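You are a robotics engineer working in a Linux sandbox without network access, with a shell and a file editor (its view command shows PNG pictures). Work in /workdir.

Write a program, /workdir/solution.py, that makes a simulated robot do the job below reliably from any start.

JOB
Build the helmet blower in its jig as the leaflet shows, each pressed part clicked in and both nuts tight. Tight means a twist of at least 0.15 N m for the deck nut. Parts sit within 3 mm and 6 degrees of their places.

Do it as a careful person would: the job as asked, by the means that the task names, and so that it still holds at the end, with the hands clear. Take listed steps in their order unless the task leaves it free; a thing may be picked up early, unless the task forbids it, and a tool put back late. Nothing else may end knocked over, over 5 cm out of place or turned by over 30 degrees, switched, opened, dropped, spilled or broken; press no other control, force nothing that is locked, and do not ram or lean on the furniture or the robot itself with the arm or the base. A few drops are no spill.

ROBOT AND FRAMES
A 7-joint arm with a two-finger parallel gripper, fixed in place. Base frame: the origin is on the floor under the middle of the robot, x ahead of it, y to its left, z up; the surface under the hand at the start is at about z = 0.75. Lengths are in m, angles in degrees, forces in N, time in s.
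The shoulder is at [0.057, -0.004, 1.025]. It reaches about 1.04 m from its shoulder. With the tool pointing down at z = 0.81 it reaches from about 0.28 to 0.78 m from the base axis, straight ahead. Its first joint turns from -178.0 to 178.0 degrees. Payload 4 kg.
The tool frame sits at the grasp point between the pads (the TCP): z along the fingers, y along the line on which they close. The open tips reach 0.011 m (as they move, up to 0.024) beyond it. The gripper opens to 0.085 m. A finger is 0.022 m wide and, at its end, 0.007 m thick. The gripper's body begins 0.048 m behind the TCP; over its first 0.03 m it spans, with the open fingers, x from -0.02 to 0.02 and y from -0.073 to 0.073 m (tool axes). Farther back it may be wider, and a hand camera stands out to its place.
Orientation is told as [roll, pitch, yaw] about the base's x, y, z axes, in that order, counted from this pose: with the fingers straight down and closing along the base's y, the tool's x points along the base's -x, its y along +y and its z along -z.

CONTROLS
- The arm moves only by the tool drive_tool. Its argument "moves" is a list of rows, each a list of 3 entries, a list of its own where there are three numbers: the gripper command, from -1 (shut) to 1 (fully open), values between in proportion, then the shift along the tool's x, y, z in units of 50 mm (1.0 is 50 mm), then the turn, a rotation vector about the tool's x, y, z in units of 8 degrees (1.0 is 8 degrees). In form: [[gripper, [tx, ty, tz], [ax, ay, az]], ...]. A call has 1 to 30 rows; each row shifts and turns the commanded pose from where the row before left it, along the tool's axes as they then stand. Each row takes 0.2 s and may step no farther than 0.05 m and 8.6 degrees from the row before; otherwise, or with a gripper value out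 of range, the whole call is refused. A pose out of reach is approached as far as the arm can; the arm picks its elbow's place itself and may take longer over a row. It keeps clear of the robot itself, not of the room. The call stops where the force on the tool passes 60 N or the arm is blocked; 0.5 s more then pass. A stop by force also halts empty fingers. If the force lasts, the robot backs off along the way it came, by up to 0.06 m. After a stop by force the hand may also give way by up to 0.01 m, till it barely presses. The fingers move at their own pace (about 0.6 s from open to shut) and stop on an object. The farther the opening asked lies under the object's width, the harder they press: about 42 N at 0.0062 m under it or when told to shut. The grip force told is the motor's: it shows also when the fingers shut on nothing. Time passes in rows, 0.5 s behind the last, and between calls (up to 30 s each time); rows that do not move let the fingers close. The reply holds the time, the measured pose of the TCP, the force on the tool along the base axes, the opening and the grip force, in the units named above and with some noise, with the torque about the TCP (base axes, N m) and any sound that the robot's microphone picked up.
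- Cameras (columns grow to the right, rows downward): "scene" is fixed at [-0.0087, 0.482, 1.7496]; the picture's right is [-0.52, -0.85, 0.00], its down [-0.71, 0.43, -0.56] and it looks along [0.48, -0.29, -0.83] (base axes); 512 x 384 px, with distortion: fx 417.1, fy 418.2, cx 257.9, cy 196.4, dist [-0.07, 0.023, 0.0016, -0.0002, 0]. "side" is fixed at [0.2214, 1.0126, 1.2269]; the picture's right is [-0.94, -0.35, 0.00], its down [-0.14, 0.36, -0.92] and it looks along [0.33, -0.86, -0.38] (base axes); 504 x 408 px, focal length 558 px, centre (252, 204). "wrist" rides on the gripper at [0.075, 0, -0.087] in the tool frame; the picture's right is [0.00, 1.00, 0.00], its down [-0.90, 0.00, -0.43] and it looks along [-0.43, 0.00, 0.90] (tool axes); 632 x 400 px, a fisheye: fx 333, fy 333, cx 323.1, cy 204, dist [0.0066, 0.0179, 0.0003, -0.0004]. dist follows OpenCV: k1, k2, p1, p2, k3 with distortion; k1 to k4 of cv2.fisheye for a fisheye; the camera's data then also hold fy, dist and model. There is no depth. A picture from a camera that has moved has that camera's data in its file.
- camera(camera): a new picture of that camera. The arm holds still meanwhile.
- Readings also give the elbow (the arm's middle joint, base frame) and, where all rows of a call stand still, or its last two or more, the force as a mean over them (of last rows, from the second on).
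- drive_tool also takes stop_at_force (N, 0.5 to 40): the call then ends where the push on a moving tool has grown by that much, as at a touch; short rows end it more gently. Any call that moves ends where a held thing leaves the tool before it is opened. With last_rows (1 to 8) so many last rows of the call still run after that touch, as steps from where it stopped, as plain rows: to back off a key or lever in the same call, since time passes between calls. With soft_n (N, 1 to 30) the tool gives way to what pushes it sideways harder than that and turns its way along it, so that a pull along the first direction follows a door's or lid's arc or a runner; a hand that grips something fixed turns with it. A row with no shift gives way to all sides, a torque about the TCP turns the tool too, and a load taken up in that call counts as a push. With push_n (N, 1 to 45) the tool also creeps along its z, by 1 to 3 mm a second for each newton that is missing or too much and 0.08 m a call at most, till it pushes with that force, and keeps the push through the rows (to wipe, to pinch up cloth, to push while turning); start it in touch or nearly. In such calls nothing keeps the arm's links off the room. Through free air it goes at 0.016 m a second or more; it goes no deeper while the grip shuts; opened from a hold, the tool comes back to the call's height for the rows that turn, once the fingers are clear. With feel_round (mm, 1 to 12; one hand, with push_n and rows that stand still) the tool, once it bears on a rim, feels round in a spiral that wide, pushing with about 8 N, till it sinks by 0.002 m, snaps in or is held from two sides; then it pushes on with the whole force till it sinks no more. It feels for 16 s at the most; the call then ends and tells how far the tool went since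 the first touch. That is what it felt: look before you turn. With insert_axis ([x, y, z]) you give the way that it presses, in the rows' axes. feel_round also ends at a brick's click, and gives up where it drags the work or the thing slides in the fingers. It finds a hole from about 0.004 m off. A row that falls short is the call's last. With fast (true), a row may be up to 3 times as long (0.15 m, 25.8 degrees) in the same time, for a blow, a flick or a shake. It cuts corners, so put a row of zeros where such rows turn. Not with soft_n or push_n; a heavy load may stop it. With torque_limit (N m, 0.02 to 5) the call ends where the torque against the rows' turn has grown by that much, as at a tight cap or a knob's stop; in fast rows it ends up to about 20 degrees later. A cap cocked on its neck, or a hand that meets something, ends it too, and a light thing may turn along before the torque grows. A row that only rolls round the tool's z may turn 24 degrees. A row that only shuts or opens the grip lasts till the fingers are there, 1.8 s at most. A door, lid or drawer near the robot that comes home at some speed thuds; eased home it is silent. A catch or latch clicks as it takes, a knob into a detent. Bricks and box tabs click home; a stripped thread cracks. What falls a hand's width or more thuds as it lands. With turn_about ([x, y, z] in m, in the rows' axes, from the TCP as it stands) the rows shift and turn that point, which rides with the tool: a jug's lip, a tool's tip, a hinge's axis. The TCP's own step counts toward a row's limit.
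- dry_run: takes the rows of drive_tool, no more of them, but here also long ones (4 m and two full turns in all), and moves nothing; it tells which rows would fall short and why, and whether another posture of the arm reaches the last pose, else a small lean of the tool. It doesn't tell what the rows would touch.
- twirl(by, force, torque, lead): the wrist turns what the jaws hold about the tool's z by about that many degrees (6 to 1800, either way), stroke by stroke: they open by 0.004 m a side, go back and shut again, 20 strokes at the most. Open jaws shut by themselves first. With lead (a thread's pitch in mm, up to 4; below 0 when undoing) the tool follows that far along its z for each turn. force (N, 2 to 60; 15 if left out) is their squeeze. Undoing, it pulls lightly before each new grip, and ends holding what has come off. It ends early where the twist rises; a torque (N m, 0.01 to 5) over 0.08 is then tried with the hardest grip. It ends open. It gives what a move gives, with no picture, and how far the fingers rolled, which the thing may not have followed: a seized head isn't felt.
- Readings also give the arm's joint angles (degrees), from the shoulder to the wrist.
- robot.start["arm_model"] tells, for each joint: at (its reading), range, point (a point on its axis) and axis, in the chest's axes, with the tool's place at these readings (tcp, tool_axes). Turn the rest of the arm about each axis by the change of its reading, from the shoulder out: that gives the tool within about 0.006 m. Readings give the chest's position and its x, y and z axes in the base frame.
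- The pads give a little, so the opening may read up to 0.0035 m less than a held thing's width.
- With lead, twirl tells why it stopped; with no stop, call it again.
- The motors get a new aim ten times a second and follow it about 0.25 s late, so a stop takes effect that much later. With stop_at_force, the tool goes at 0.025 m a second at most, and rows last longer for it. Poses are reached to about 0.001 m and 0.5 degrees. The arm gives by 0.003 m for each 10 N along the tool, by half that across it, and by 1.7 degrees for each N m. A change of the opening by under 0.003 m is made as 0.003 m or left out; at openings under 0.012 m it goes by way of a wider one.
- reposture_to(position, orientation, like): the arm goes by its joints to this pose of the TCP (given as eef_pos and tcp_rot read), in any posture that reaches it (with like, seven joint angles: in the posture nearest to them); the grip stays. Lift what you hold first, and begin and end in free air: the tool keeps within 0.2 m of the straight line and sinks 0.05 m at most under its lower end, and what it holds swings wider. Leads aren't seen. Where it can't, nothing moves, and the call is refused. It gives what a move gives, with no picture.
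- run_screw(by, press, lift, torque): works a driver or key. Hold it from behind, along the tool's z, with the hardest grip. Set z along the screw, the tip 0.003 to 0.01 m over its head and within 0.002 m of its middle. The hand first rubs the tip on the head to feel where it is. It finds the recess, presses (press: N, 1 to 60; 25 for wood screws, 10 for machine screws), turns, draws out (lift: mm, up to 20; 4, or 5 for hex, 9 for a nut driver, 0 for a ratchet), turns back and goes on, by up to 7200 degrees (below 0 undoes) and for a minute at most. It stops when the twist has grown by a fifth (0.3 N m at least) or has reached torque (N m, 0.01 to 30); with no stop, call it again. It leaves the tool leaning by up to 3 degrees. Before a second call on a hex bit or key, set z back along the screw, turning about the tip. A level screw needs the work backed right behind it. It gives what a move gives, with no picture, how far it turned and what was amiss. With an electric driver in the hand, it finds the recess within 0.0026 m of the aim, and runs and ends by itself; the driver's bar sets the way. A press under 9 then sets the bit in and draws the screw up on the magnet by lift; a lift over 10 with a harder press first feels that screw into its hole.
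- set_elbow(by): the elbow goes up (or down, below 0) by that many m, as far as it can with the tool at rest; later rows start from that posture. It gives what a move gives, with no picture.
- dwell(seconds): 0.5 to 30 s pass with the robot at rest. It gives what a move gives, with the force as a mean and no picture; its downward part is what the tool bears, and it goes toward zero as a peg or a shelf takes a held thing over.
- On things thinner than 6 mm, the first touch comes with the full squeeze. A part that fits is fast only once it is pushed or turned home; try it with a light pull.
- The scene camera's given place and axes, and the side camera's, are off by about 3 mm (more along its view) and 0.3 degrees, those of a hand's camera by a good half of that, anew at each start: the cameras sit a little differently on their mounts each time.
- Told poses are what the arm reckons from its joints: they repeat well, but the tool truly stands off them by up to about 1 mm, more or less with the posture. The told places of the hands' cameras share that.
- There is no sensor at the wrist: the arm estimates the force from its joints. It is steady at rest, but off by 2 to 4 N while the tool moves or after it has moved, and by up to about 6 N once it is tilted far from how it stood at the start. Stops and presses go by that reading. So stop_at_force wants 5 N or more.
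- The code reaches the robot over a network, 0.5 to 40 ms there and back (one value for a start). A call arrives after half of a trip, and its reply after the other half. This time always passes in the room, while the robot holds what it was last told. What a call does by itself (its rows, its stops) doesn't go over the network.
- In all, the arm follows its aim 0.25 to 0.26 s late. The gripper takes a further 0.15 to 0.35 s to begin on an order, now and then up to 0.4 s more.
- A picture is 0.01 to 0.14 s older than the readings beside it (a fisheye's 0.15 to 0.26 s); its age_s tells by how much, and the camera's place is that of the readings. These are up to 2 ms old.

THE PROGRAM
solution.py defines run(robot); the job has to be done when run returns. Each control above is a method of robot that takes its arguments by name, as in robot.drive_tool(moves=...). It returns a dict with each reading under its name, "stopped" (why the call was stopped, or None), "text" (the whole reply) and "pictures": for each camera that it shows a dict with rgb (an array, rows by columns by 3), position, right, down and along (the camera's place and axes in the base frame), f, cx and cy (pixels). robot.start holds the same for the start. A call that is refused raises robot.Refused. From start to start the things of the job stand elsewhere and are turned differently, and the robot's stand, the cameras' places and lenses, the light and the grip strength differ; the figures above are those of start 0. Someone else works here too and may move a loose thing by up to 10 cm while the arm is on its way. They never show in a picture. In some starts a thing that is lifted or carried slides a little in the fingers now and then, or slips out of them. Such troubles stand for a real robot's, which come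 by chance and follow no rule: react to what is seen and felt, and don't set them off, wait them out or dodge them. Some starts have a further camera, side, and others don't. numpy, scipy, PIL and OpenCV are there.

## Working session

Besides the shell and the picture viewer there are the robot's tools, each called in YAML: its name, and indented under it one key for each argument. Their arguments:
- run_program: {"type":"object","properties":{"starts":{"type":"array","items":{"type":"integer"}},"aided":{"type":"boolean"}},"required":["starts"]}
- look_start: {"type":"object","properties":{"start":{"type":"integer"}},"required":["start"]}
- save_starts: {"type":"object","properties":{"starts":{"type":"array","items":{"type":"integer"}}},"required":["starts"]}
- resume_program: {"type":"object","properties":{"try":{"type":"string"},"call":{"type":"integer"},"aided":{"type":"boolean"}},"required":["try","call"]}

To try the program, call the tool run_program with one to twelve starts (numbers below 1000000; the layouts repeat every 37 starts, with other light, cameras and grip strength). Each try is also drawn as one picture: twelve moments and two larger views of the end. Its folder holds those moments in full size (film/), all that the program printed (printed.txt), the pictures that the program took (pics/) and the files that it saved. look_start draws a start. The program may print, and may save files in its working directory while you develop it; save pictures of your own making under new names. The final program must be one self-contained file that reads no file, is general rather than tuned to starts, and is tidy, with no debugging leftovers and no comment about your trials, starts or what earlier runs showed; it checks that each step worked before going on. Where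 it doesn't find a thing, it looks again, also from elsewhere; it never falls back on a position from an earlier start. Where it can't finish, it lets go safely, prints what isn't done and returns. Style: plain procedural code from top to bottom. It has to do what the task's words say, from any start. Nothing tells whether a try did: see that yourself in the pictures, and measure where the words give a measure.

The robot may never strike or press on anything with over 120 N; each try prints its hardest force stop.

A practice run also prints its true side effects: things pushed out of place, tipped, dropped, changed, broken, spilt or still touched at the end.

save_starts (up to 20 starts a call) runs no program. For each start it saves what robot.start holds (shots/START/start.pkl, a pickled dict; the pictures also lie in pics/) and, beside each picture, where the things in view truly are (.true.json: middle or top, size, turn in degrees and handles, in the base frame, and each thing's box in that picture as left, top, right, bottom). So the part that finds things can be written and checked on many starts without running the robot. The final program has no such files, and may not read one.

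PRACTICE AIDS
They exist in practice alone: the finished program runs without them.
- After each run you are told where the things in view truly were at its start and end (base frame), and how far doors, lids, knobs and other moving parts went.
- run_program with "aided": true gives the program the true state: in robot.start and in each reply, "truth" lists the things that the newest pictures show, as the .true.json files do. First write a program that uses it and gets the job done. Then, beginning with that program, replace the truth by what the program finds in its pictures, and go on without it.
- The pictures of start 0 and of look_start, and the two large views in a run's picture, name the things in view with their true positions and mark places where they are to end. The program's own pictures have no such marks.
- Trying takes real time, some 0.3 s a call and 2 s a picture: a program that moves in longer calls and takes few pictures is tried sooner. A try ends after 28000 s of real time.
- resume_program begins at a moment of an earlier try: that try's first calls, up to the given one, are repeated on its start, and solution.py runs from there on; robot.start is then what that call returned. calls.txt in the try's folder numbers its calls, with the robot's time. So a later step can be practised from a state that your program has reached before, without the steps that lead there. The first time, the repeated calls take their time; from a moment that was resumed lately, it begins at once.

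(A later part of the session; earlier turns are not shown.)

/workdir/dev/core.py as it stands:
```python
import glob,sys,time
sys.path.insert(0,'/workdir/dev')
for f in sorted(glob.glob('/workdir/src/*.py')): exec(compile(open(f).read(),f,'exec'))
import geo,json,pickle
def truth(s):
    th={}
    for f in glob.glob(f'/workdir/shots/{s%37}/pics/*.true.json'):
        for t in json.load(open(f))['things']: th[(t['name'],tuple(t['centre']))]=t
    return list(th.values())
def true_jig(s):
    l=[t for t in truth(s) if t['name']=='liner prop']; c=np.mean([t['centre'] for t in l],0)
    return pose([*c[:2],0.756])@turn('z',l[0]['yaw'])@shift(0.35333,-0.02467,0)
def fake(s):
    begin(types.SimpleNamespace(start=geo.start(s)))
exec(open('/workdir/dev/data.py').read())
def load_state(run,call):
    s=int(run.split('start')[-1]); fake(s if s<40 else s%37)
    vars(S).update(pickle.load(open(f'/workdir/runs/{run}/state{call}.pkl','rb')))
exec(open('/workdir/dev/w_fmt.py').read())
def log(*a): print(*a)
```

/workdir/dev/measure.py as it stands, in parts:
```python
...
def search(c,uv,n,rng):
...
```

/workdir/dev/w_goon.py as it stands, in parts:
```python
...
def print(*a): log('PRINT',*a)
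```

```bash
cd /workdir && cat > dev/g4.py <<'E'
import glob,re
for f in sorted(glob.glob('runs/0[12][0-9]_start*/log.txt')):
    ms=[]
    for l in open(f):
        if '] measure' in l:
            v=[float(x) for x in re.findall(r'(\d\.\d\d)\(',l)]; ms.append(max(v))
        elif '] inspect' in l:
            m=re.search(r'inspect (timer|motor) (\d\.\d+) \((.*?)\) moved \[(.*?)\] (.*)',l)
            if m and len(ms)>2-(m[1]=='motor'): print(f[5:17].split('/')[0],m[1],ms,m[3],'|',m[4],'|',m[5])
            ms=[]
E
python3 dev/g4.py | cut -c1-210; grep -n "timer" runs/022_start202/log.txt | head -8 | cut -c1-250; grep -n -B5 "inspect timer 0" runs/022_start202/log.txt | head -8| cut -c1-330
```

```text
012_start44 motor [0.32, 0.29] 126.9,-74.3,14.5 yaw17.8 tilt90.0 | 0.5 -1.0 0.9 0.3 1.5 -0.0 | T(-1.1,0.2,0.4 z[0.756, 0.786] tilt90 yaw-53.0)
012_start44 timer [0.45, 0.39, 0.42, 0.33] 474.4,-86.0,4.5 yaw152.7 tilt81.7 | -0.7 0.4 -0.8 0.1 -0.0 0.7 | T(-0.6,0.1,1.4 z[0.75, 0.781] tilt82 yaw108.0)
012_start51 timer [0.46, 0.37, 0.38, 0.29] 455.1,-23.9,7.1 yaw-173.2 tilt89.1 | 1.0 -3.3 -0.0 -1.7 -0.3 -0.4 | T(-0.1,-0.1,-2.6 z[0.756, 0.776] tilt90 yaw-173.0)
012_start51 motor [0.25, 0.22] -164.4,136.0,8.3 yaw89.7 tilt80.7 | -0.5 1.6 1.2 -3.0 0.1 -0.0 | T(168.5,187.5,-7.4 z[0.757, 0.793] tilt90 yaw-22.0)
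012_start54 timer [0.69, 0.54, 0.57, 0.43] 384.9,-98.6,5.9 yaw31.8 tilt82.1 | -1.2 -0.6 -0.3 0.4 -0.2 -0.2 | T(0.8,1.6,-0.7 z[0.75, 0.784] tilt82 yaw-11.0)
012_start54 timer [0.68, 0.52, 0.54, 0.31] 249.0,-137.9,3.8 yaw-107.0 tilt90.0 | -1.0 -0.0 1.0 0.0 0.4 -0.0 | T(0.4,1.1,-0.5 z[0.75, 0.77] tilt90 yaw-152.0)
012_start55 timer [0.7, 0.46, 0.53, 0.38] 416.7,-77.9,11.6 yaw-38.4 tilt98.8 | 0.1 0.4 0.4 0.7 -0.2 0.3 | T(-0.3,0.2,1.1 z[0.746, 0.779] tilt98 yaw-40.0)
012_start57 motor [0.37, 0.33] 138.0,-37.0,14.5 yaw167.1 tilt90.0 | 0.6 -0.4 -0.1 -0.4 -2.4 -0.0 | T(-0.6,0.6,-0.0 z[0.756, 0.786] tilt90 yaw75.0)
012_start57 motor [0.46, 0.39] 498.8,-156.5,8.5 yaw-149.7 tilt90.0 | -2.3 -0.0 -2.3 -0.0 0.3 -0.0 | T(0.5,1.2,0.1 z[0.748, 0.782] tilt90 yaw30.0)
012_start57 timer [0.52, 0.44, 0.43, 0.3] 108.7,-54.1,9.8 yaw-69.9 tilt90.0 | -0.8 -1.2 -0.0 0.4 1.2 -0.9 | T(-0.6,0.7,0.3 z[0.756, 0.776] tilt90 yaw-71.0)
012_start57 timer [0.66, 0.47, 0.47, 0.25] 509.6,-152.6,3.8 yaw-149.5 tilt90.0 | -0.2 0.0 0.0 0.0 0.4 -0.0 | T(0.4,1.1,0.4 z[0.75, 0.77] tilt90 yaw-150.0)
012_start58 motor [0.4, 0.36] 97.9,-54.1,14.5 yaw-5.7 tilt90.0 | -0.2 -0.3 -0.8 -0.8 -0.2 0.0 | T(0.0,-1.4,-0.1 z[0.756, 0.786] tilt90 yaw-149.0)
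012_start58 timer [0.6, 0.44, 0.46, 0.29] 292.0,-55.5,9.8 yaw-63.6 tilt90.0 | -0.7 0.3 -0.2 0.5 0.5 -0.8 | T(-1.2,-1.0,0.2 z[0.756, 0.776] tilt90 yaw-109.0)
012_start60 timer [0.69, 0.41, 0.46, 0.27] 369.5,22.9,9.8 yaw78.1 tilt90.0 | -0.3 0.0 -0.3 0.7 -0.2 0.1 | T(-0.7,-0.0,0.2 z[0.756, 0.776] tilt90 yaw33.0)
012_start60 timer [0.73, 0.39, 0.45, 0.25] 369.7,23.1,9.8 yaw78.3 tilt90.0 | -0.1 -0.0 0.2 0.0 0.3 0.0 | T(-0.5,-0.2,0.2 z[0.756, 0.776] tilt90 yaw33.0)
012_start60 timer [0.7, 0.51, 0.5, 0.29] 389.0,-207.6,3.8 yaw-141.9 tilt90.0 | 0.4 -0.0 -2.2 0.0 -0.2 0.0 | T(-0.3,-0.1,0.2 z[0.75, 0.77] tilt90 yaw173.0)
012_start61 motor [0.34, 0.29] 128.0,-40.2,14.5 yaw-86.8 tilt90.0 | -0.5 -0.4 0.3 -1.8 1.0 -0.0 | T(0.4,-1.2,1.3 z[0.756, 0.786] tilt90 yaw135.0)
012_start61 timer [0.62, 0.38, 0.54, 0.27] 393.7,-52.6,9.8 yaw-162.3 tilt90.0 | 0.1 -0.2 -0.6 0.6 -0.9 -0.1 | T(1.4,-0.9,1.5 z[0.756, 0.776] tilt90 yaw153.0)
012_start62 timer [0.51, 0.41, 0.51, 0.41] 392.8,-120.2,4.7 yaw128.1 tilt84.7 | 0.6 0.0 -0.2 2.0 0.2 0.6 | T(1.4,-0.2,-0.4 z[0.75, 0.779] tilt84 yaw128.0)
012_start64 motor [0.48, 0.41] 152.9,-59.0,14.5 yaw-176.9 tilt90.0 | 0.1 -0.1 -0.1 0.1 0.4 0.0 | T(0.2,-0.9,0.2 z[0.756, 0.786] tilt90 yaw107.0)
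012_start64 timer [0.57, 0.38, 0.44, 0.27] 445.9,-46.6,9.8 yaw149.8 tilt90.0 | 0.5 -0.4 0.1 -0.2 -0.2 1.0 | T(0.5,-0.9,0.4 z[0.756, 0.776] tilt90 yaw150.0)
012_start65 motor [0.42, 0.33] 146.7,-44.4,14.5 yaw-65.8 tilt90.0 | 0.0 -1.1 0.4 -1.5 0.6 -0.0 | T(0.0,0.3,-0.5 z[0.756, 0.786] tilt90 yaw-129.0)
012_start65 timer [0.63, 0.42, 0.5, 0.25] 317.6,-63.9,9.8 yaw-30.3 tilt90.0 | -0.4 -0.4 0.1 0.1 0.3 -0.7 | T(-1.1,0.3,-0.3 z[0.756, 0.776] tilt90 yaw-30.0)
013_start68 motor [0.53, 0.44] 180.0,-26.6,14.5 yaw-179.5 tilt90.0 | -0.3 -1.0 0.2 -1.1 -0.1 0.0 | T(0.1,-0.7,-0.4 z[0.756, 0.786] tilt90 yaw39.0)
013_start68 motor [0.49, 0.41] 315.3,-155.8,8.5 yaw-145.2 tilt90.0 | -2.9 0.0 0.0 -0.0 -0.2 0.0 | T(0.2,-0.5,-0.4 z[0.747, 0.783] tilt90 yaw-10.0)
013_start68 motor [0.49, 0.42] 202.0,-186.1,8.5 yaw124.5 tilt90.0 | 1.4 1.0 0.2 0.8 -1.7 0.0 | T(-0.5,-0.1,-0.4 z[0.746, 0.784] tilt90 yaw-100.0)
013_start71 motor [0.45, 0.42] -94.0,-36.1,14.5 yaw-178.8 tilt90.0 | 0.2 -0.4 -0.1 -2.0 0.1 0.0 | T(1.7,-0.3,-0.2 z[0.75, 0.792] tilt90 yaw135.0)
013_start71 timer [0.58, 0.54, 0.47, 0.42] 448.4,-99.0,7.4 yaw71.7 tilt89.7 | 0.6 0.6 0.2 -0.5 0.1 3.2 | T(0.6,-1.0,0.9 z[0.75, 0.775] tilt90 yaw27.0)
013_start71 timer [0.71, 0.47, 0.53, 0.29] 328.5,-151.2,3.8 yaw-147.2 tilt90.0 | -1.0 0.0 0.3 -0.0 1.1 0.0 | T(0.4,-0.9,0.1 z[0.75, 0.77] tilt90 yaw168.0)
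013_start71 timer [0.52, 0.44, 0.4, 0.29] 37.3,-16.7,17.2 yaw89.8 tilt90.0 | -2.1 -0.3 -0.4 -0.2 0.4 -0.5 | T(1.4,-0.3,2.5 z[0.76, 0.782] tilt90 yaw-109.0)
013_start71 timer [0.65, 0.43, 0.5, 0.29] 331.0,-150.5,4.7 yaw-149.9 tilt90.0 | -0.0 -1.5 -2.2 -0.4 -0.0 -0.0 | T(0.7,-0.6,0.0 z[0.75, 0.772] tilt90 yaw75.0)
013_start72 motor [0.48, 0.41] 112.6,-59.4,14.5 yaw83.2 tilt90.0 | -0.2 0.6 0.0 0.8 0.3 -0.0 | T(-2.3,-1.0,-0.4 z[0.756, 0.786] tilt90 yaw-4.0)
013_start72 motor [0.5, 0.41] 314.8,-219.5,8.5 yaw-138.3 tilt90.0 | 1.1 -1.5 0.2 -0.3 -0.9 0.0 | T(-1.7,-0.3,-0.4 z[0.745, 0.785] tilt90 yaw42.0)
013_start72 timer [0.67, 0.55, 0.52, 0.4] 408.8,7.7,9.8 yaw177.0 tilt90.0 | -0.2 -0.7 -0.2 0.2 0.3 0.8 | T(-1.9,-0.3,-0.2 z[0.756, 0.776] tilt90 yaw177.0)
013_start72 timer [0.67, 0.47, 0.49, 0.26] 448.1,-209.9,3.8 yaw-143.2 tilt90.0 | 0.9 -0.0 -0.1 0.0 -0.3 0.0 | T(-1.8,0.5,-0.1 z[0.75, 0.77] tilt90 yaw-143.0)
013_start73 motor [0.37, 0.33] 175.3,-38.4,14.5 yaw166.4 tilt90.0 | 1.4 -0.4 0.1 -0.6 -4.2 0.0 | T(1.1,1.0,-0.2 z[0.756, 0.786] tilt90 yaw77.0)
013_start73 motor [0.17, 0.21] 359.7,-181.7,8.6 yaw49.1 tilt90.0 | -6.2 -3.8 29.9 -0.0 -179.3 0.7 | T(6.8,-3.3,-0.1 z[0.744, 0.786] tilt90 yaw51.0)
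013_start73 motor [0.43, 0.38] 355.0,-187.4,8.5 yaw50.8 tilt90.0 | 0.3 -0.6 -0.7 -2.0 1.4 -0.0 | T(1.6,1.8,-0.2 z[0.744, 0.786] tilt90 yaw51.0)
013_start73 timer [0.55, 0.42, 0.45, 0.32] 442.5,-19.6,9.8 yaw-102.3 tilt90.0 | -0.3 -0.2 0.6 0.7 0.7 -2.2 | T(0.7,0.9,0.1 z[0.756, 0.776] tilt90 yaw-103.0)
013_start73 timer [0.51, 0.38, 0.41, 0.27] 88.2,-98.4,4.7 yaw-103.8 tilt90.0 | 0.1 0.1 0.2 -0.1 0.6 0.2 | T(0.7,0.9,-0.1 z[0.75, 0.772] tilt90 yaw-127.0)
013_start73 timer [0.63, 0.42, 0.48, 0.27] 387.6,-209.6,4.7 yaw-143.7 tilt90.0 | -0.0 -0.2 0.1 -0.1 0.0 0.0 | T(0.8,1.0,0.0 z[0.75, 0.772] tilt90 yaw126.0)
014_start107 motor [0.44, 0.38, 0.44] 31.0,-11.7,18.5 yaw-17.7 tilt90.0 | 0.1 0.2 -0.3 -0.4 0.2 -0.0 | T(-0.6,-0.2,-0.4 z[0.754, 0.796] tilt90 yaw-62.0)
014_start107 motor [0.47, 0.38] -375.9,-156.0,8.6 yaw-44.3 tilt90.0 | 0.4 1.2 -0.4 0.7 -0.2 0.0 | T(-0.2,-1.2,-0.5 z[0.745, 0.785] tilt90 yaw-90.0)
014_start107 timer [0.69, 0.46, 0.6, 0.33] 345.6,-213.1,3.8 yaw44.0 tilt90.0 | -0.3 -0.3 -0.3 0.3 0.3 0.8 | T(-0.6,0.9,-0.2 z[0.75, 0.77] tilt90 yaw-1.0)
014_start107 timer [0.49, 0.33, 0.39, 0.24] 17.6,-71.8,23.5 yaw-86.5 tilt113.0 | -0.2 1.1 -0.5 1.4 -0.4 0.1 | T(-0.8,0.3,1.0 z[0.743, 0.788] tilt112 yaw48.0)
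014_start107 timer [0.69, 0.45, 0.53, 0.28] -382.9,-145.7,3.8 yaw-47.2 tilt90.0 | -0.0 -0.0 1.0 0.0 -0.4 0.0 | T(-0.6,-0.9,-0.2 z[0.75, 0.77] tilt90 yaw88.0)
014_start108 motor [0.42, 0.35, 0.42] 104.8,-27.7,14.5 yaw-27.5 tilt90.0 | -1.7 0.5 -1.4 0.9 1.8 -0.0 | T(-0.2,1.4,-0.3 z[0.754, 0.788] tilt90 yaw109.0)
014_start108 timer [0.7, 0.56, 0.59, 0.43] 448.1,-98.2,6.9 yaw71.9 tilt90.1 | 0.1 0.6 0.2 0.5 -0.0 2.5 | T(-0.9,0.7,-0.0 z[0.75, 0.775] tilt90 yaw27.0)
014_start108 timer [0.58, 0.45, 0.5, 0.32] 406.2,-125.7,3.8 yaw58.9 tilt90.0 | -0.3 -0.5 0.1 0.6 -0.0 1.6 | T(-0.9,1.0,-0.1 z[0.75, 0.77] tilt90 yaw14.0)
014_start108 timer [0.6, 0.46, 0.49, 0.31] 466.6,-172.0,3.8 yaw-72.3 tilt90.0 | 0.2 -0.9 0.8 0.2 0.3 -2.0 | T(-1.1,0.4,-0.1 z[0.75, 0.77] tilt90 yaw-118.0)
014_start108 timer [0.63, 0.4, 0.51, 0.26] 82.3,-109.2,3.8 yaw166.4 tilt90.0 | 0.5 -0.3 -0.4 0.4 -0.3 -1.8 | T(-0.6,0.1,0.0 z[0.75, 0.77] tilt90 yaw122.0)
014_start109 motor [0.4, 0.32] 112.8,-58.7,14.5 yaw83.2 tilt90.0 | 0.2 1.3 -0.2 1.9 -1.1 0.0 | T(-0.1,0.9,-0.4 z[0.756, 0.786] tilt90 yaw-4.0)
014_start109 motor [0.42, 0.35, 0.42] 359.6,-167.1,8.5 yaw120.9 tilt90.0 | 0.6 -0.0 -0.3 0.8 -1.6 0.1 | T(0.3,0.4,-0.4 z[0.744, 0.786] tilt90 yaw120.0)
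014_start109 timer [0.68, 0.5, 0.54, 0.38] 409.0,8.5,9.8 yaw176.4 tilt90.0 | 0.8 0.4 0.2 0.7 -0.6 1.1 | T(0.2,1.4,-0.1 z[0.756, 0.776] tilt90 yaw177.0)
014_start109 timer [0.66, 0.45, 0.48, 0.26] 448.8,-208.2,3.8 yaw-143.9 tilt90.0 | -0.4 0.0 -1.7 -0.0 -0.3 0.0 | T(0.9,0.5,-0.1 z[0.75, 0.77] tilt90 yaw-144.0)
014_start109 timer [0.53, 0.33, 0.53] 22.0,-40.3,12.1 yaw174.8 tilt0.2 | 0.1 -0.1 -0.2 -0.3 0.0 179.4 | T(-0.2,1.1,0.6 z[0.768, 0.837] tilt0 yaw-95.0)
014_start110 motor [0.36, 0.31] 174.9,-40.3,14.5 yaw168.1 tilt90.0 | 2.9 -0.1 -0.4 -0.9 -0.0 0.0 | T(0.2,-1.1,-0.6 z[0.753, 0.788] tilt90 yaw168.0)
014_start110 motor [0.41, 0.33] 175.2,-40.2,14.5 yaw168.9 tilt90.0 | -0.2 0.0 -0.3 0.0 0.8 0.0 | T(0.0,-1.4,-0.6 z[0.753, 0.788] tilt90 yaw168.0)
014_start85 motor [0.4, 0.35] 131.7,-62.0,14.5 yaw96.6 tilt90.0 | -0.1 0.2 0.1 1.2 0.4 -0.0 | T(-0.6,-1.0,-0.5 z[0.756, 0.786] tilt90 yaw7.0)
014_start85 timer [0.61, 0.41, 0.5, 0.32] 351.9,-75.9,9.8 yaw25.3 tilt90.0 | -0.4 -0.8 0.3 0.0 0.1 0.3 | T(-0.7,-0.5,-0.3 z[0.756, 0.776] tilt90 yaw25.0)
014_start85 timer [0.48, 0.39, 0.35, 0.27, 0.48] 43.9,-45.2,22.0 yaw72.0 tilt79.8 | -0.0 0.6 0.1 0.3 -0.1 -0.7 | T(-0.2,-1.0,0.1 z[0.767, 0.8] tilt80 yaw73.0)
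014_start85 timer [0.61, 0.39, 0.43, 0.23] 158.7,-195.9,3.8 yaw73.6 tilt90.0 | -0.3 -1.3 -0.1 -0.5 0.5 -0.8 | T(-0.1,0.2,-0.2 z[0.75, 0.77] tilt90 yaw74.0)
014_start88 motor [0.43, 0.42, 0.43] 30.3,-18.2,43.7 yaw-30.3 tilt159.3 | -3.6 -0.2 -8.4 0.9 0.2 -0.1 | T(4.2,4.3,-4.7 z[0.757, 0.812] tilt22 yaw-92.0)
014_start88 motor [0.43, 0.5] -343.8,-173.7,8.6 yaw151.8 tilt90.0 | 1.7 4.7 36.6 0.0 -179.2 3.1 | T(-0.3,0.2,-0.4 z[0.746, 0.784] tilt90 yaw152.0)
014_start88 timer [0.53, 0.41, 0.42, 0.33] 453.8,-27.7,9.8 yaw-173.2 tilt90.0 | 0.7 -0.4 0.2 -0.6 -0.2 1.9 | T(1.1,-0.8,-0.1 z[0.756, 0.776] tilt90 yaw-173.0)
014_start94 motor [0.36, 0.29] 137.7,-36.7,14.5 yaw167.6 tilt90.0 | -0.1 0.4 0.5 0.1 -1.0 -0.0 | T(-1.2,0.8,-0.2 z[0.756, 0.786] tilt90 yaw75.0)
014_start94 motor [0.41, 0.34] 499.4,-162.3,8.5 yaw-155.9 tilt90.0 | 3.0 -0.0 0.0 -0.0 -5.7 0.0 | T(-0.8,1.4,-0.3 z[0.75, 0.78] tilt90 yaw25.0)
014_start94 motor [0.35, 0.29, 0.36] -12.4,-7.5,27.6 yaw29.5 tilt110.6 | -0.8 -0.2 -0.4 1.6 0.9 178.9 | T(-1.2,0.8,0.7 z[0.753, 0.799] tilt111 yaw-153.0)
014_start94 motor [0.5, 0.39] -376.9,-159.7,8.6 yaw-30.7 tilt90.0 | 0.0 -0.4 1.0 -0.6 0.0 0.0 | T(-0.6,-0.1,0.1 z[0.749, 0.781] tilt90 yaw150.0)
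014_start94 timer [0.59, 0.48, 0.49, 0.36] 108.3,-54.4,10.9 yaw-69.5 tilt89.7 | -1.1 0.9 -0.1 -0.1 1.4 -0.7 | T(-1.6,0.8,1.4 z[0.756, 0.776] tilt90 yaw-70.0)
014_start94 timer [0.55, 0.47, 0.4, 0.31] 510.3,-152.3,3.8 yaw-149.5 tilt90.0 | 0.1 -0.0 -0.6 0.0 0.0 -0.0 | T(-0.8,0.3,0.0 z[0.75, 0.77] tilt90 yaw-149.0)
014_start94 timer [0.57, 0.41, 0.49, 0.31] 103.5,-63.5,10.7 yaw-22.2 tilt90.0 | 0.8 -0.5 -0.3 -0.2 -0.5 -0.5 | T(-1.5,0.9,0.0 z[0.756, 0.778] tilt90 yaw-22.0)
015_start111 timer [0.58, 0.41, 0.41, 0.29] 374.8,-95.8,9.8 yaw124.5 tilt90.0 | 0.1 -0.1 -0.3 0.2 -0.2 0.5 | T(-0.6,0.8,-0.2 z[0.756, 0.776] tilt90 yaw125.0)
015_start112 motor [0.52, 0.45] 95.9,95.2,8.5 yaw118.9 tilt90.0 | -0.5 -1.7 -0.2 -1.3 2.1 0.0 | T(-0.0,-0.5,-0.2 z[0.744, 0.786] tilt90 yaw-106.0)
015_start112 motor [0.47, 0.41] 370.4,-153.0,8.5 yaw-125.5 tilt90.0 | -1.4 0.0 0.9 -0.0 -0.2 -0.0 | T(1.0,0.4,-0.2 z[0.744, 0.786] tilt90 yaw10.0)
015_start112 timer [0.66, 0.36, 0.55, 0.29] 469.5,-51.1,4.7 yaw132.4 tilt83.3 | 0.8 -1.4 -1.0 0.4 -0.9 1.4 | T(0.2,0.4,0.1 z[0.75, 0.78] tilt83 yaw89.0)
015_start113 timer [0.69, 0.49, 0.54, 0.29] 339.9,-59.8,9.8 yaw-69.9 tilt90.0 | -0.3 -0.8 0.3 0.0 0.3 -0.3 | T(-1.0,1.2,-0.1 z[0.756, 0.776] tilt90 yaw-115.0)
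015_start114 timer [0.51, 0.38, 0.4, 0.27] 345.2,-109.5,7.7 yaw152.4 tilt90.2 | -0.3 0.4 -0.7 0.9 1.4 -1.3 | T(-0.9,-1.0,0.7 z[0.75, 0.776] tilt90 yaw107.0)
015_start115 motor [0.47, 0.41] 65.1,141.1,8.5 yaw164.1 tilt90.0 | 1.5 -0.1 0.2 -1.4 -1.4 -0.0 | T(-0.6,-0.2,-0.3 z[0.747, 0.783] tilt90 yaw164.0)
015_start115 timer [0.65, 0.55, 0.49, 0.4] 360.2,-93.4,7.1 yaw178.3 tilt90.4 | 0.2 0.3 -0.2 0.7 0.4 -1.5 | T(-0.6,0.7,0.1 z[0.75, 0.776] tilt90 yaw178.0)
015_start115 timer [0.72, 0.43, 0.53, 0.28] 386.6,-149.4,3.8 yaw-141.0 tilt90.0 | 0.4 -0.0 0.8 -0.0 0.6 -0.0 | T(-0.4,-0.0,0.1 z[0.75, 0.77] tilt90 yaw-141.0)
015_start116 timer [0.58, 0.4, 0.42, 0.25] 421.6,-85.3,9.8 yaw167.2 tilt90.0 | -0.5 -0.8 0.7 -0.3 0.3 0.4 | T(1.1,0.1,-0.2 z[0.756, 0.776] tilt90 yaw122.0)
015_start117 motor [0.38, 0.35] 135.5,-45.1,14.5 yaw7.5 tilt88.4 | -0.5 -0.2 -0.4 0.2 -0.5 0.0 | T(2.0,0.1,0.2 z[0.756, 0.786] tilt90 yaw-81.0)
015_start117 timer [0.48, 0.38, 0.4, 0.29] 369.1,-113.9,4.1 yaw125.9 tilt81.7 | 1.3 -0.7 -2.8 -0.0 -0.1 -0.4 | T(0.2,-1.1,-0.7 z[0.75, 0.782] tilt82 yaw125.0)
015_start119 timer [0.65, 0.49, 0.53, 0.31] 216.1,-227.3,3.8 yaw50.6 tilt90.0 | 0.2 0.0 -0.6 0.6 -0.0 1.4 | T(-0.1,-1.0,0.2 z[0.75, 0.77] tilt90 yaw6.0)
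015_start119 timer [0.03, 0.03, 0.03, 0.04] 230.1,-196.2,4.7 yaw-127.9 tilt90.0 | 9.0 0.9 32.9 -126.6 -126.6 1.6 | T(74.4,81.5,1.1 z[0.75, 0.77] tilt90 yaw6.0)
015_start119 timer [0.41, 0.68, 0.31, 0.49] 298.8,-245.6,3.8 yaw51.6 tilt90.0 | 0.6 -1.6 1.4 -2.7 -1.3 92.0 | T(-0.8,-0.6,0.2 z[0.75, 0.77] tilt90 yaw6.0)
015_start120 timer [0.55, 0.42, 0.52, 0.38] 258.7,-104.0,4.9 yaw42.2 tilt81.0 | -0.8 0.1 -0.8 0.9 0.2 -1.0 | T(0.7,-0.2,-0.5 z[0.75, 0.784] tilt81 yaw-2.0)
015_start121 timer [0.62, 0.51, 0.49, 0.31] 416.6,-57.9,9.8 yaw-105.6 tilt90.0 | -0.1 -0.5 -0.4 0.3 -0.0 -1.5 | T(1.0,-1.0,0.2 z[0.756, 0.776] tilt90 yaw-150.0)
015_start122 motor [0.4, 0.36] 132.1,-62.1,14.5 yaw98.0 tilt90.0 | -0.6 -0.1 -0.4 1.0 1.1 0.0 | T(0.0,-0.4,-0.4 z[0.756, 0.786] tilt90 yaw7.0)
015_start122 motor [0.4, 0.36] 375.3,-160.5,8.5 yaw26.1 tilt89.9 | -0.9 0.3 0.8 0.6 0.2 0.0 | T(0.4,-0.6,-0.8 z[0.744, 0.786] tilt90 yaw-154.0)
015_start122 timer [0.65, 0.41, 0.53, 0.3] 351.7,-75.0,9.8 yaw25.4 tilt89.9 | 0.5 -0.5 0.2 -0.4 -0.2 0.1 | T(0.6,0.2,-0.4 z[0.756, 0.776] tilt90 yaw25.0)
015_start123 motor [0.37, 0.34] 142.5,-84.4,14.5 yaw90.1 tilt90.0 | 0.3 -0.3 -0.3 1.8 -3.7 0.1 | T(-0.1,-0.0,-0.4 z[0.756, 0.786] tilt90 yaw-43.0)
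016_start124 timer [0.61, 0.47, 0.43, 0.33] 381.9,-98.5,7.4 yaw173.1 tilt90.4 | -0.2 0.5 -0.1 0.6 0.4 -0.9 | T(0.2,0.4,0.5 z[0.75, 0.776] tilt90 yaw128.0)
016_start124 timer [0.7, 0.5, 0.52, 0.32] 320.3,-141.8,3.8 yaw-126.8 tilt90.0 | -0.7 -0.0 -0.3 0.0 -0.0 0.0 | T(0.1,0.4,0.2 z[0.75, 0.77] tilt90 yaw-172.0)
016_start126 motor [0.43, 0.36] 111.5,-34.8,0.0 yaw15.1 tilt0.0 | 0.4 -0.7 0.5 -0.6 0.3 -0.0 | T(0.1,0.3,-0.1 z[0.756, 0.798] tilt0 yaw-135.0)
016_start130 motor [0.33, 0.3] 34.7,149.1,8.5 yaw-108.5 tilt90.0 | -1.2 -1.4 0.8 -0.6 -2.7 -0.0 | T(1.8,-0.1,-0.4 z[0.75, 0.78] tilt90 yaw120.0)
016_start130 motor [0.36, 0.3, 0.36] 306.7,-231.5,8.5 yaw37.3 tilt90.0 | -2.9 5.0 -3.1 2.3 2.7 0.0 | T(-0.2,-0.6,-0.3 z[0.744, 0.786] tilt90 yaw174.0)
016_start130 timer [0.41, 0.32, 0.34, 0.27] 369.2,-40.0,9.8 yaw141.2 tilt90.0 | 3.7 -1.1 -3.3 -0.4 -0.4 1.3 | T(-2.6,1.5,0.0 z[0.756, 0.776] tilt90 yaw97.0)
016_start130 timer [0.46, 0.43, 0.33, 0.3] 256.5,-143.4,3.8 yaw-119.2 tilt90.0 | 1.7 0.0 3.2 -0.0 -0.4 -0.0 | T(-2.1,0.6,-0.0 z[0.75, 0.77] tilt90 yaw-164.0)
016_start133 motor [0.51, 0.46] -17.7,124.5,8.5 yaw25.4 tilt90.0 | -0.1 0.2 -0.4 0.9 0.6 0.0 | T(-0.4,0.7,-0.3 z[0.75, 0.78] tilt90 yaw-110.0)
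016_start133 motor [0.44, 0.39] 439.1,-161.3,8.5 yaw-146.9 tilt90.0 | 3.9 -0.0 0.2 -0.0 -2.1 0.0 | T(-0.5,-0.1,-0.5 z[0.747, 0.783] tilt90 yaw170.0)
016_start133 timer [0.66, 0.52, 0.62, 0.4] 333.1,-90.7,9.8 yaw53.4 tilt90.0 | -0.6 -0.5 -0.3 0.5 -0.2 -0.3 | T(-0.9,0.2,-0.2 z[0.756, 0.776] tilt90 yaw8.0)
016_start137 motor [0.49, 0.44] 100.8,-32.4,14.5 yaw-1.5 tilt90.0 | 0.3 -0.0 0.4 0.6 -1.2 0.0 | T(0.4,-0.0,0.0 z[0.756, 0.786] tilt90 yaw-121.0)
016_start137 timer [0.06, 0.06, 0.08, 0.08] 337.1,-97.4,9.2 yaw30.1 tilt86.3 | -0.1 2.6 33.2 120.7 127.8 -1.2 | T(52.7,-34.2,8.1 z[0.75, 0.77] tilt90 yaw-175.0)
016_start137 timer [0.71, 0.54, 0.51, 0.35] 402.5,-114.7,3.8 yaw-130.2 tilt90.0 | -0.0 -0.4 0.3 -0.4 -0.3 -0.3 | T(0.2,-0.9,0.5 z[0.75, 0.77] tilt90 yaw-175.0)
016_start140 motor [0.47, 0.39] -51.9,112.7,8.5 yaw15.4 tilt90.0 | -0.5 0.3 -0.4 0.9 1.8 -0.0 | T(1.3,0.6,-0.2 z[0.75, 0.78] tilt90 yaw-120.0)
016_start140 motor [0.47, 0.4] 192.6,-155.4,8.5 yaw-126.8 tilt90.0 | 1.9 -0.0 1.6 -0.0 -1.8 0.0 | T(1.1,0.6,-0.3 z[0.747, 0.783] tilt90 yaw-170.0)
016_start140 timer [0.63, 0.49, 0.55, 0.36] 337.3,-35.3,9.8 yaw-95.7 tilt90.0 | 0.1 -0.9 0.1 -0.5 -0.1 0.0 | T(1.1,0.4,-0.1 z[0.756, 0.776] tilt90 yaw-141.0)
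016_start141 motor [0.46, 0.37] -77.1,120.8,8.5 yaw-6.0 tilt90.0 | -0.8 -0.3 -0.8 0.2 1.5 -0.0 | T(-0.6,0.5,-0.5 z[0.748, 0.782] tilt90 yaw-52.0)
016_start141 timer [0.6, 0.49, 0.54, 0.36] 338.5,75.2,9.8 yaw-1.1 tilt90.0 | 0.6 -1.4 0.0 -2.6 -1.5 1.8 | T(-0.9,0.8,-0.1 z[0.756, 0.776] tilt90 yaw-46.0)
016_start141 timer [0.63, 0.43, 0.47, 0.31] 318.3,-141.0,3.8 yaw-121.1 tilt90.0 | 0.7 0.0 0.1 0.0 -0.0 -0.0 | T(-0.6,0.4,-0.2 z[0.75, 0.77] tilt90 yaw-166.0)
016_start142 motor [0.54, 0.47] 180.1,-26.1,14.5 yaw-179.8 tilt90.0 | -0.5 -1.2 -0.1 -0.9 0.7 -0.0 | T(1.1,-0.5,-0.2 z[0.756, 0.786] tilt90 yaw39.0)
016_start142 motor [0.48, 0.39] 316.8,-154.5,8.5 yaw-145.5 tilt90.0 | -3.0 -0.0 -1.9 -0.0 -0.6 0.0 | T(1.9,-0.4,-0.3 z[0.747, 0.783] tilt90 yaw-10.0)
016_start142 timer [0.7, 0.48, 0.6, 0.38] 400.7,-53.7,9.8 yaw-171.5 tilt90.0 | 0.8 -0.6 -0.7 -0.4 -0.4 0.5 | T(0.3,0.1,-0.1 z[0.756, 0.776] tilt90 yaw144.0)
016_start143 motor [0.44, 0.39] 121.6,-62.7,14.5 yaw36.0 tilt90.0 | 0.3 0.1 -0.2 0.8 2.5 -0.1 | T(-0.0,0.6,-0.2 z[0.756, 0.786] tilt90 yaw-80.0)
016_start143 timer [0.71, 0.49, 0.61, 0.41] 417.3,-0.4,9.8 yaw-103.0 tilt90.0 | -0.5 -1.4 0.4 -0.5 0.2 -1.3 | T(0.1,1.0,0.3 z[0.756, 0.776] tilt90 yaw-148.0)
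016_start144 timer [0.73, 0.53, 0.63, 0.4] 346.3,-212.5,3.8 yaw43.9 tilt90.0 | 0.2 0.3 0.0 0.1 -0.4 1.9 | T(0.7,0.1,-0.2 z[0.75, 0.77] tilt90 yaw-1.0)
016_start145 timer [0.51, 0.27, 0.37, 0.27] 447.7,-97.6,6.6 yaw72.0 tilt90.9 | 0.2 0.5 0.1 1.5 -0.5 5.0 | T(-0.6,1.5,-0.7 z[0.75, 0.775] tilt90 yaw27.0)
016_start145 timer [0.68, 0.5, 0.5, 0.33] 310.2,-138.9,3.8 yaw-108.1 tilt90.0 | 0.0 -0.0 1.6 -0.0 -0.0 0.0 | T(-0.3,1.2,0.0 z[0.75, 0.77] tilt90 yaw-153.0)
016_start146 motor [0.52, 0.44] 112.9,-59.0,14.5 yaw83.4 tilt90.0 | -0.3 1.1 -0.5 2.4 -0.4 -0.0 | T(0.1,0.0,-0.2 z[0.756, 0.786] tilt90 yaw-4.0)
016_start146 timer [0.76, 0.6, 0.59, 0.48] 409.4,8.3,9.8 yaw176.4 tilt90.0 | 0.3 -0.4 0.1 -0.3 -0.3 0.4 | T(0.6,0.2,0.2 z[0.756, 0.776] tilt90 yaw177.0)
016_start146 timer [0.64, 0.43, 0.46, 0.29] 448.8,-208.5,3.8 yaw-143.7 tilt90.0 | -0.2 -0.0 -1.6 0.0 -0.1 0.0 | T(1.2,0.5,0.2 z[0.75, 0.77] tilt90 yaw-144.0)
022_start184 motor [0.39, 0.34] 175.5,-37.7,14.5 yaw167.8 tilt90.0 | -0.3 0.3 -0.4 2.1 0.9 -0.0 | T(-0.6,0.1,-0.6 z[0.756, 0.786] tilt90 yaw77.0)
022_start184 timer [0.61, 0.47, 0.5, 0.36] 441.7,-18.0,9.8 yaw-102.5 tilt90.0 | -0.5 0.1 -1.0 -0.1 0.3 -1.4 | T(-0.1,1.1,-0.3 z[0.756, 0.776] tilt90 yaw-103.0)
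022_start192 motor [0.48, 0.43] 127.9,-75.2,14.5 yaw19.3 tilt90.0 | -0.2 0.2 0.1 0.6 -0.1 0.0 | T(0.8,0.1,-0.4 z[0.756, 0.786] tilt90 yaw-53.0)
022_start192 timer [0.6, 0.4, 0.55, 0.29] 476.0,-85.2,4.9 yaw153.0 tilt82.6 | 0.1 0.6 -0.6 0.7 0.0 -0.2 | T(1.1,-0.6,0.2 z[0.75, 0.781] tilt82 yaw108.0)
022_start195 timer [0.41, 0.29, 0.27, 0.22] 417.9,-59.1,9.8 yaw-105.8 tilt90.0 | 1.7 -1.3 0.4 0.3 -0.2 -1.3 | T(-0.3,-2.6,-0.0 z[0.756, 0.776] tilt90 yaw-150.0)
022_start196 motor [0.45, 0.36] 131.6,-62.4,14.5 yaw96.8 tilt90.0 | -0.1 -1.1 -0.5 -1.2 0.2 0.0 | T(-0.3,0.3,-0.2 z[0.756, 0.786] tilt90 yaw7.0)
022_start196 timer [0.58, 0.49, 0.49, 0.38] 351.8,-77.1,9.8 yaw26.0 tilt90.0 | -1.4 0.3 -0.2 1.4 0.7 0.0 | T(-0.5,0.8,0.0 z[0.756, 0.776] tilt90 yaw25.0)
022_start199 timer [0.65, 0.49, 0.54, 0.38] 453.6,-26.8,9.8 yaw-173.0 tilt90.0 | 0.5 -0.3 0.1 -0.1 0.1 0.8 | T(-0.2,1.5,-0.3 z[0.756, 0.776] tilt90 yaw-173.0)
022_start202 timer [0.43, 0.4, 0.43, 0.36] 417.7,-79.8,12.6 yaw-148.2 tilt98.9 | -1.5 1.4 39.0 2.2 179.8 -0.4 | T(7.8,30.1,-4.0 z[0.75, 0.784] tilt82 yaw-11.0)
022_start203 timer [0.65, 0.45, 0.48, 0.35] 416.7,-76.3,11.8 yaw-38.3 tilt98.8 | 0.4 0.4 0.1 0.8 -0.5 1.1 | T(0.5,0.9,0.7 z[0.746, 0.779] tilt98 yaw-40.0)
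022_start205 motor [0.47, 0.38] 138.1,-36.8,14.5 yaw168.3 tilt90.0 | 0.3 -0.1 -0.0 -1.5 -0.3 0.0 | T(-0.7,-0.6,-0.2 z[0.756, 0.786] tilt90 yaw75.0)
022_start205 motor [0.49, 0.42] 498.6,-156.2,8.5 yaw-151.0 tilt90.0 | -2.7 0.0 -2.3 -0.0 -0.9 0.0 | T(0.3,-0.6,-0.0 z[0.747, 0.783] tilt90 yaw29.0)
022_start205 timer [0.67, 0.49, 0.55, 0.36] 109.0,-54.1,9.8 yaw-70.4 tilt90.0 | -0.6 -0.6 0.4 -0.3 0.5 -0.4 | T(-0.6,-0.4,0.1 z[0.756, 0.776] tilt90 yaw-71.0)
022_start205 timer [0.56, 0.48, 0.39, 0.33] 512.5,-152.5,3.8 yaw-150.3 tilt90.0 | 0.8 0.0 -2.5 0.0 0.1 0.0 | T(-0.0,-0.7,0.3 z[0.75, 0.77] tilt90 yaw-151.0)
022_start206 motor [0.5, 0.45] 97.3,-55.0,14.5 yaw-5.5 tilt90.0 | 0.2 0.2 0.3 0.8 -1.1 -0.0 | T(0.1,0.9,-0.5 z[0.756, 0.786] tilt90 yaw-149.0)
022_start206 timer [0.65, 0.49, 0.49, 0.37] 290.6,-57.2,9.8 yaw-63.7 tilt90.0 | -0.4 -0.5 0.2 0.6 0.3 -0.4 | T(-0.1,1.2,-0.2 z[0.756, 0.776] tilt90 yaw-109.0)
022_start214 motor [0.44, 0.35] -51.6,112.8,8.5 yaw14.2 tilt90.0 | -0.1 0.7 -0.1 1.8 0.7 -0.0 | T(0.2,-0.1,-0.7 z[0.75, 0.78] tilt90 yaw-120.0)
022_start214 motor [0.44, 0.38] 188.4,-152.0,8.5 yaw-125.3 tilt90.0 | -3.4 -0.0 1.2 0.0 -0.3 0.0 | T(0.5,-0.1,-0.6 z[0.747, 0.783] tilt90 yaw10.0)
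022_start214 timer [0.54, 0.45, 0.43, 0.35] 336.8,-35.7,9.8 yaw-95.7 tilt90.0 | 0.0 0.1 0.2 0.8 0.3 -0.5 | T(0.4,0.9,-0.4 z[0.756, 0.776] tilt90 yaw-141.0)
8:[38 52s 98r] find timer 0.59/0.68(384.2,-98.6,5.7 yaw32.0 tilt81.3)
72:[157 267s 464r] CHECKPOINT timer peakMB 240
77:[162 277s 476r] inspect timer 0.43 (417.7,-79.8,12.6 yaw-148.2 tilt98.9) moved [-1.5 1.4 39.0 2.2 179.8 -0.4] T(7.8,30.1,-4.0 z[0.75, 0.784] tilt82 yaw-11.0)
78:[162 277s 477r] plan timer bench c3.4 w22 tipz13.3 m5/5 lean52/48 wrist-15/59 to(240.0,-230.0,-6.0 yaw14.9 tilt0.0)
160:[322 456s 706r] PRINT Stopped: the timer could not be fitted
161:[322 456s 706r] STUCK the timer could not be fitted
174:[353 488s 746r] PRINT Not done: timer, cutout, deck, right nut, left nut, timer wheel, heater ring, duct, guard, prop 1, prop 2, prop 3, prop 4
175:[353 488s 746r] FINISHED ['timer', 'cutout', 'deck', 'right nut', 'left nut', 'timer wheel', 'heater ring', 'duct', 'guard', 'prop 1', 'prop 2', 'prop 3', 'prop 4']
72-[157 267s 464r] CHECKPOINT timer peakMB 240
73-[162 277s 476r] measure 0.37(385.8,-99.5,7.0 yaw31.7 tilt81.4) 0.43(385.8,-99.5,6.8 yaw31.7 tilt81.7)
74-[162 277s 476r] measure 0.33(386.0,-99.2,5.7 yaw31.5 tilt80.3) 0.40(385.9,-99.2,5.7 yaw31.5 tilt80.5)
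75-[162 277s 476r] measure 0.37(417.7,-79.8,12.7 yaw-148.3 tilt98.6) 0.43(417.7,-79.8,12.6 yaw-148.2 tilt98.9)
76-[162 277s 476r] measure 0.32(417.8,-79.8,11.3 yaw-148.9 tilt97.2) 0.36(417.9,-80.1,12.0 yaw-149.1 tilt97.7)
77:[162 277s 476r] inspect timer 0.43 (417.7,-79.8,12.6 yaw-148.2 tilt98.9) moved [-1.5 1.4 39.0 2.2 179.8 -0.4] T(7.8,30.1,-4.0 z[0.75, 0.784] tilt82 yaw-11.0)
```

```bash
cd /workdir && grep -H "STUCK" runs/0[12][0-9]_start*/log.txt | sed 's#runs/##; s#/log.txt:# #' | cut -c1-120 | grep -v "^010"; ls -d runs/01[1-6]_* runs/022_* | wc -l
```

```text
011_start38 [376 633s 1590r] STUCK the right nut could not be fitted
011_start39 [131 212s 599r] STUCK the fan could not be fitted
011_start40 [422 772s 2042r] STUCK the left nut can not be gripped where it is
011_start41 [503 862s 2295r] STUCK the right nut can not be found
011_start42 [406 692s 1960r] STUCK the right nut can not be found
011_start43 [342 574s 1570r] STUCK the right nut could not be fitted
011_start45 [250 419s 1164r] STUCK the cutout could not be fitted
011_start46 [287 458s 1371r] STUCK the timer can not be found
011_start47 [422 698s 1686r] STUCK the right nut could not be fitted
011_start49 [375 630s 1768r] STUCK the left nut could not be fitted
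011_start50 [632 1165s 2971r] STUCK the left nut could not be fitted
011_start67 [475 785s 1941r] STUCK the cutout can not be found
012_start51 [116 197s 626r] STUCK the motor can not be found
012_start51 [213 354s 1020r] STUCK the fan can not be found
012_start51 [796 1353s 2880r] STUCK the right nut does not come tight on the deck
012_start51 [885 1475s 3141r] STUCK the motor can not be found
013_start68 [257 593s 4447r] STUCK the fan can not be gripped where it is
013_start74 [150 283s 721r] STUCK the right nut can not be found
013_start74 [247 591s 4434r] STUCK the timer wheel can not be gripped where it is
013_start76 [154 277s 696r] STUCK the right nut can not be found
013_start76 [322 650s 4401r] STUCK the left nut can not be gripped where it is
013_start77 [161 374s 1104r] STUCK the fan can not be gripped where it is
013_start77 [307 736s 4362r] STUCK end of practice
013_start79 [213 405s 1038r] STUCK the timer wheel can not be found
013_start83 [390 728s 1433r] STUCK the right nut could not be fitted
014_start105 [470 918s 1794r] STUCK the guard can not be found
014_start105 [852 1705s 2992r] STUCK end of practice
014_start107 [580 1182s 1985r] STUCK end of practice
014_start108 [417 787s 1449r] STUCK the cutout can not be gripped where it is
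014_start108 [417 787s 1449r] STUCK end of practice
014_start109 [648 1301s 2221r] STUCK end of practice
014_start110 [317 715s 1479r] STUCK the heater ring can not be gripped where it is
014_start110 [414 927s 1829r] STUCK the duct can not be found
014_start85 [781 1644s 2766r] STUCK end of practice
014_start86 [443 1038s 1797r] STUCK the timer wheel could not be fitted
014_start86 [866 1964s 3104r] STUCK end of practice
014_start87 [120 230s 561r] STUCK the motor can not be found
014_start87 [120 230s 561r] STUCK end of practice
014_start88 [534 1072s 1873r] STUCK end of practice
014_start91 [759 1522s 2546r] STUCK end of practice
014_start92 [426 842s 1600r] STUCK the duct can not be found
014_start94 [477 981s 1724r] STUCK the cutout can not be gripped where it is
014_start94 [477 981s 1724r] STUCK end of practice
015_start117 [571 1022s 1363r] STUCK the right nut does not come tight on the deck
015_start121 [541 1004s 1411r] STUCK the cutout could not be fitted
018_start148 [1365 2023s 3845r] STUCK the duct could not be fitted
018_start150 [1364 2024s 3956r] STUCK the duct could not be fitted
018_start152 [384 650s 996r] STUCK the duct could not be fitted
018_start155 [1378 2064s 3881r] STUCK the duct could not be fitted
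018_start158 [1409 2182s 4078r] STUCK the duct could not be fitted
018_start159 [1388 2045s 3870r] STUCK the duct could not be fitted
018_start163 [1371 2024s 3745r] STUCK the duct could not be fitted
022_start199 [678 1277s 2116r] STUCK the prop 1 can not be gripped where it is
022_start202 [322 456s 706r] STUCK the timer could not be fitted
84
```

```bash
cd /workdir && for r in 011_start40 013_start68 013_start74 013_start76 013_start77 014_start108 014_start110 014_start94; do echo $r $(grep -B8 "STUCK.*gripped" runs/$r/log.txt | grep "inspect" | tail -1 | sed 's/moved \[[^]]*\]//' | cut -c1-170); done; cat dev/t14.py | head -50; cat dev/w_drop.py
```

```text
011_start40 [422 772s 2037r] inspect left nut [np.float64(0.65)] (-451.0,55.8,-5.8 yaw-0.1 tilt0.6) T(-0.8,1.0,0.2 z[0.75, 0.762] tilt0 yaw-141.0)
013_start68 [257 593s 1559r] inspect fan 0.62 (147.3,-21.7,21.5 yaw-156.8 tilt180.0) T(0.1,0.2,-0.1 z[0.756, 0.778] tilt180 yaw17.0)
013_start74 [247 591s 1552r] inspect timer wheel 0.37 (94.6,-32.5,16.5 yaw-148.4 tilt163.7) T(0.6,2.8,-0.9 z[0.752, 0.783] tilt86 yaw-167.0)
013_start76 [322 650s 1522r] inspect right nut 0.52 (-125.4,6.9,0.0 yaw0.0 tilt0.0) T(0.4,-1.2,0.3 z[0.756, 0.768] tilt0 yaw-77.0)
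013_start77 [161 374s 958r] inspect fan 0.44 (53.7,-43.0,27.6 yaw-166.7 tilt170.4) T(-0.4,2.2,1.1 z[0.755, 0.79] tilt169 yaw-45.0)
014_start108 [417 787s 1393r] inspect cutout 0.61 (-25.9,-9.5,10.8 yaw-165.2 tilt90.0) T(-1.0,0.9,0.0 z[0.76, 0.774] tilt90 yaw150.0)
014_start110 [317 715s 1383r] inspect heater ring 0.57 (105.2,34.0,20.7 yaw82.1 tilt90.0) T(0.2,-1.0,0.6 z[0.75, 0.802] tilt90 yaw-98.0)
014_start94 [477 981s 1711r] inspect cutout 0.55 (-10.7,-33.6,10.5 yaw158.1 tilt36.7) T(-0.9,0.4,1.0 z[0.759, 0.796] tilt35 yaw-111.0)
# random planner chains: t14.py seed n
exec(open('/workdir/dev/core.py').read())
import os
rng=np.random.default_rng(int(sys.argv[1])); runs=sorted(r for r in os.listdir('/workdir/runs') if r.startswith('015'))
for it in range(int(sys.argv[2])):
    run=rng.choice(runs); names=[p for p in pickle.load(open(glob.glob(f'/workdir/runs/{run}/state*.pkl')[0],'rb'))['parts']]
    cs=sorted(int(f[5:-4]) for f in os.listdir(f'/workdir/runs/{run}') if f.startswith('state'))
    k=int(rng.choice([0,1,2,4,5,5,5,7,9,10,11,11,12,13])); load_state(run,cs[k]); S.grasps_tried=[]
    for p in S.parts: p.spots=[]
    part=S.parts[k]; m=SHAPES[part.kind]; take_nearest(part)
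    if part.kind in ONE_WAY_UP and rng.random()<0.7:
        part.T=turned_over(part.kind,seat_of(part)@turn('z',rng.choice([0,180]))); part.way_known=True; what='flip'
    else:
        rests=[r for g in KINDS[part.kind].rests for r in g]; ri=rng.integers(len(rests)); rest=rests[ri]@turn('z',rng.choice([0,180]) if not is_round(part.kind) else rng.uniform(0,360)); what=f'rest{ri}'
        while True:
            T=settled(m,S.jig@shift(rng.uniform(-.45,.45),rng.uniform(-.2,.08),0)@turn('z',rng.uniform(0,360))@rest@shift(*-m['middle']))
            if gap(apply(T,m['skin']),things([part.name])+[(S.jig,FILTER_STANDS)])>0.002 and ground(apply(inv(S.jig)@T,m['middle']))<=0: break
        part.T=T
    part.parked=False; out=[]; t=time.time(); start=brief(part.T); far=norm(part.T[:2,3]-S.shoulder[:2]); near=gap(apply(part.T,m['skin']),things([part.name]),0.05)
    for i in range(7):
        p=next_move(part)
        if p is None: out.append('NONE'); break
        out.append(f'{p.leads_to}{p.cost:.1f}')
        if p.leads_to=='seat': break
        part.T,part.parked=p.P,True; part.spots.append(apply(p.P,m['middle']))
        if p.leads_to=='topple': part.T=settled(m,pose(p.P[:3,3])); part.parked=False
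    print('OK ' if out[-1].startswith('seat') and len(out)<=5 else 'BAD',run[9:],part.name,what,start,f'r{far:.2f} near{near*1e3:.0f}',*out,f'{time.time()-t:.0f}s',flush=True)
# dev: practises the recovery by opening the fingers on the way
_insert=insert; DROPPED=set(); BUDGET=2700
class Skip(Exception): pass
def insert(part):
    if part.name in DROPPED:
        if part.kind=='wheel' and not named('timer').fixed: put_back(); raise Skip()
        return _insert(part)
    DROPPED.add(part.name)
    path=path_through(way_to(raised(tool_for(S.plan.P),part.approach),0.0),0.045)[:22]
    far=np.array([norm(T[:2,3]-S.jig[:2,3]) for T in path]); moving=np.r_[False,np.abs(np.diff(far))>0.003]
    c=np.flatnonzero((far<0.14)&(moving|(RNG.random()<0.25))) if RNG.random()<0.8 else np.arange(1,len(path))
    k=int(RNG.choice(c)) if len(c) else len(path)-1
    path=(path+[path[-1]]*6)[:k+3]; path+=[path[-1]]*3
    rows=[row(inv(a)@b) for a,b in zip([S.aim]+path,path)]
    for r in rows[max(0,k-1):]: r[0]=min(1.0,r[0]+0.4)
    r=take_reading(S.robot.drive_tool(moves=rows)); S.aim=S.tool
    log('DROP',part.name,'at',brief(path[k]),'end',brief(S.tool),r['stopped'],heard())
    move(within_reach(raised(S.aim,0.03)))
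    S.grip_width=1.0
    raise Trouble('dropped on purpose')
def put_back():
    free_the_hand()
def screw_down(part): pass
def build():
    global RNG
    seed=int(abs(S.robot.start['eef_pos'][0])*1e4+abs(S.robot.start['eef_pos'][1])*1e4); RNG=np.random.default_rng(seed)
    late=STAGE(seed); log('STAGE',late)
    names=['deck','right nut','timer wheel','heater ring','duct','guard','prop 1','prop 2','left nut'] if late else ['motor','fan','right filter','timer','cutout','left filter','deck']
    for name in names:
        if time.time()-T0>BUDGET: break
        part=named(name); checkpoint(part)
        if name=='deck' and late and RNG.random()<0.6: DROPPED.add(name)
        if late and name in ('right nut','timer wheel') and RNG.random()<0.4: continue
        try: fit_part(part)
        except Skip: pass
        except Stuck as e:
            log('STUCK',e)
            if name=='deck' or not late: break
            free_the_hand()
        if name=='deck' and late: remember_the_deck()
    raise Stuck('end of practice')
def STAGE(seed): return seed%2==1
def print(*a): log('PRINT',*a)
```

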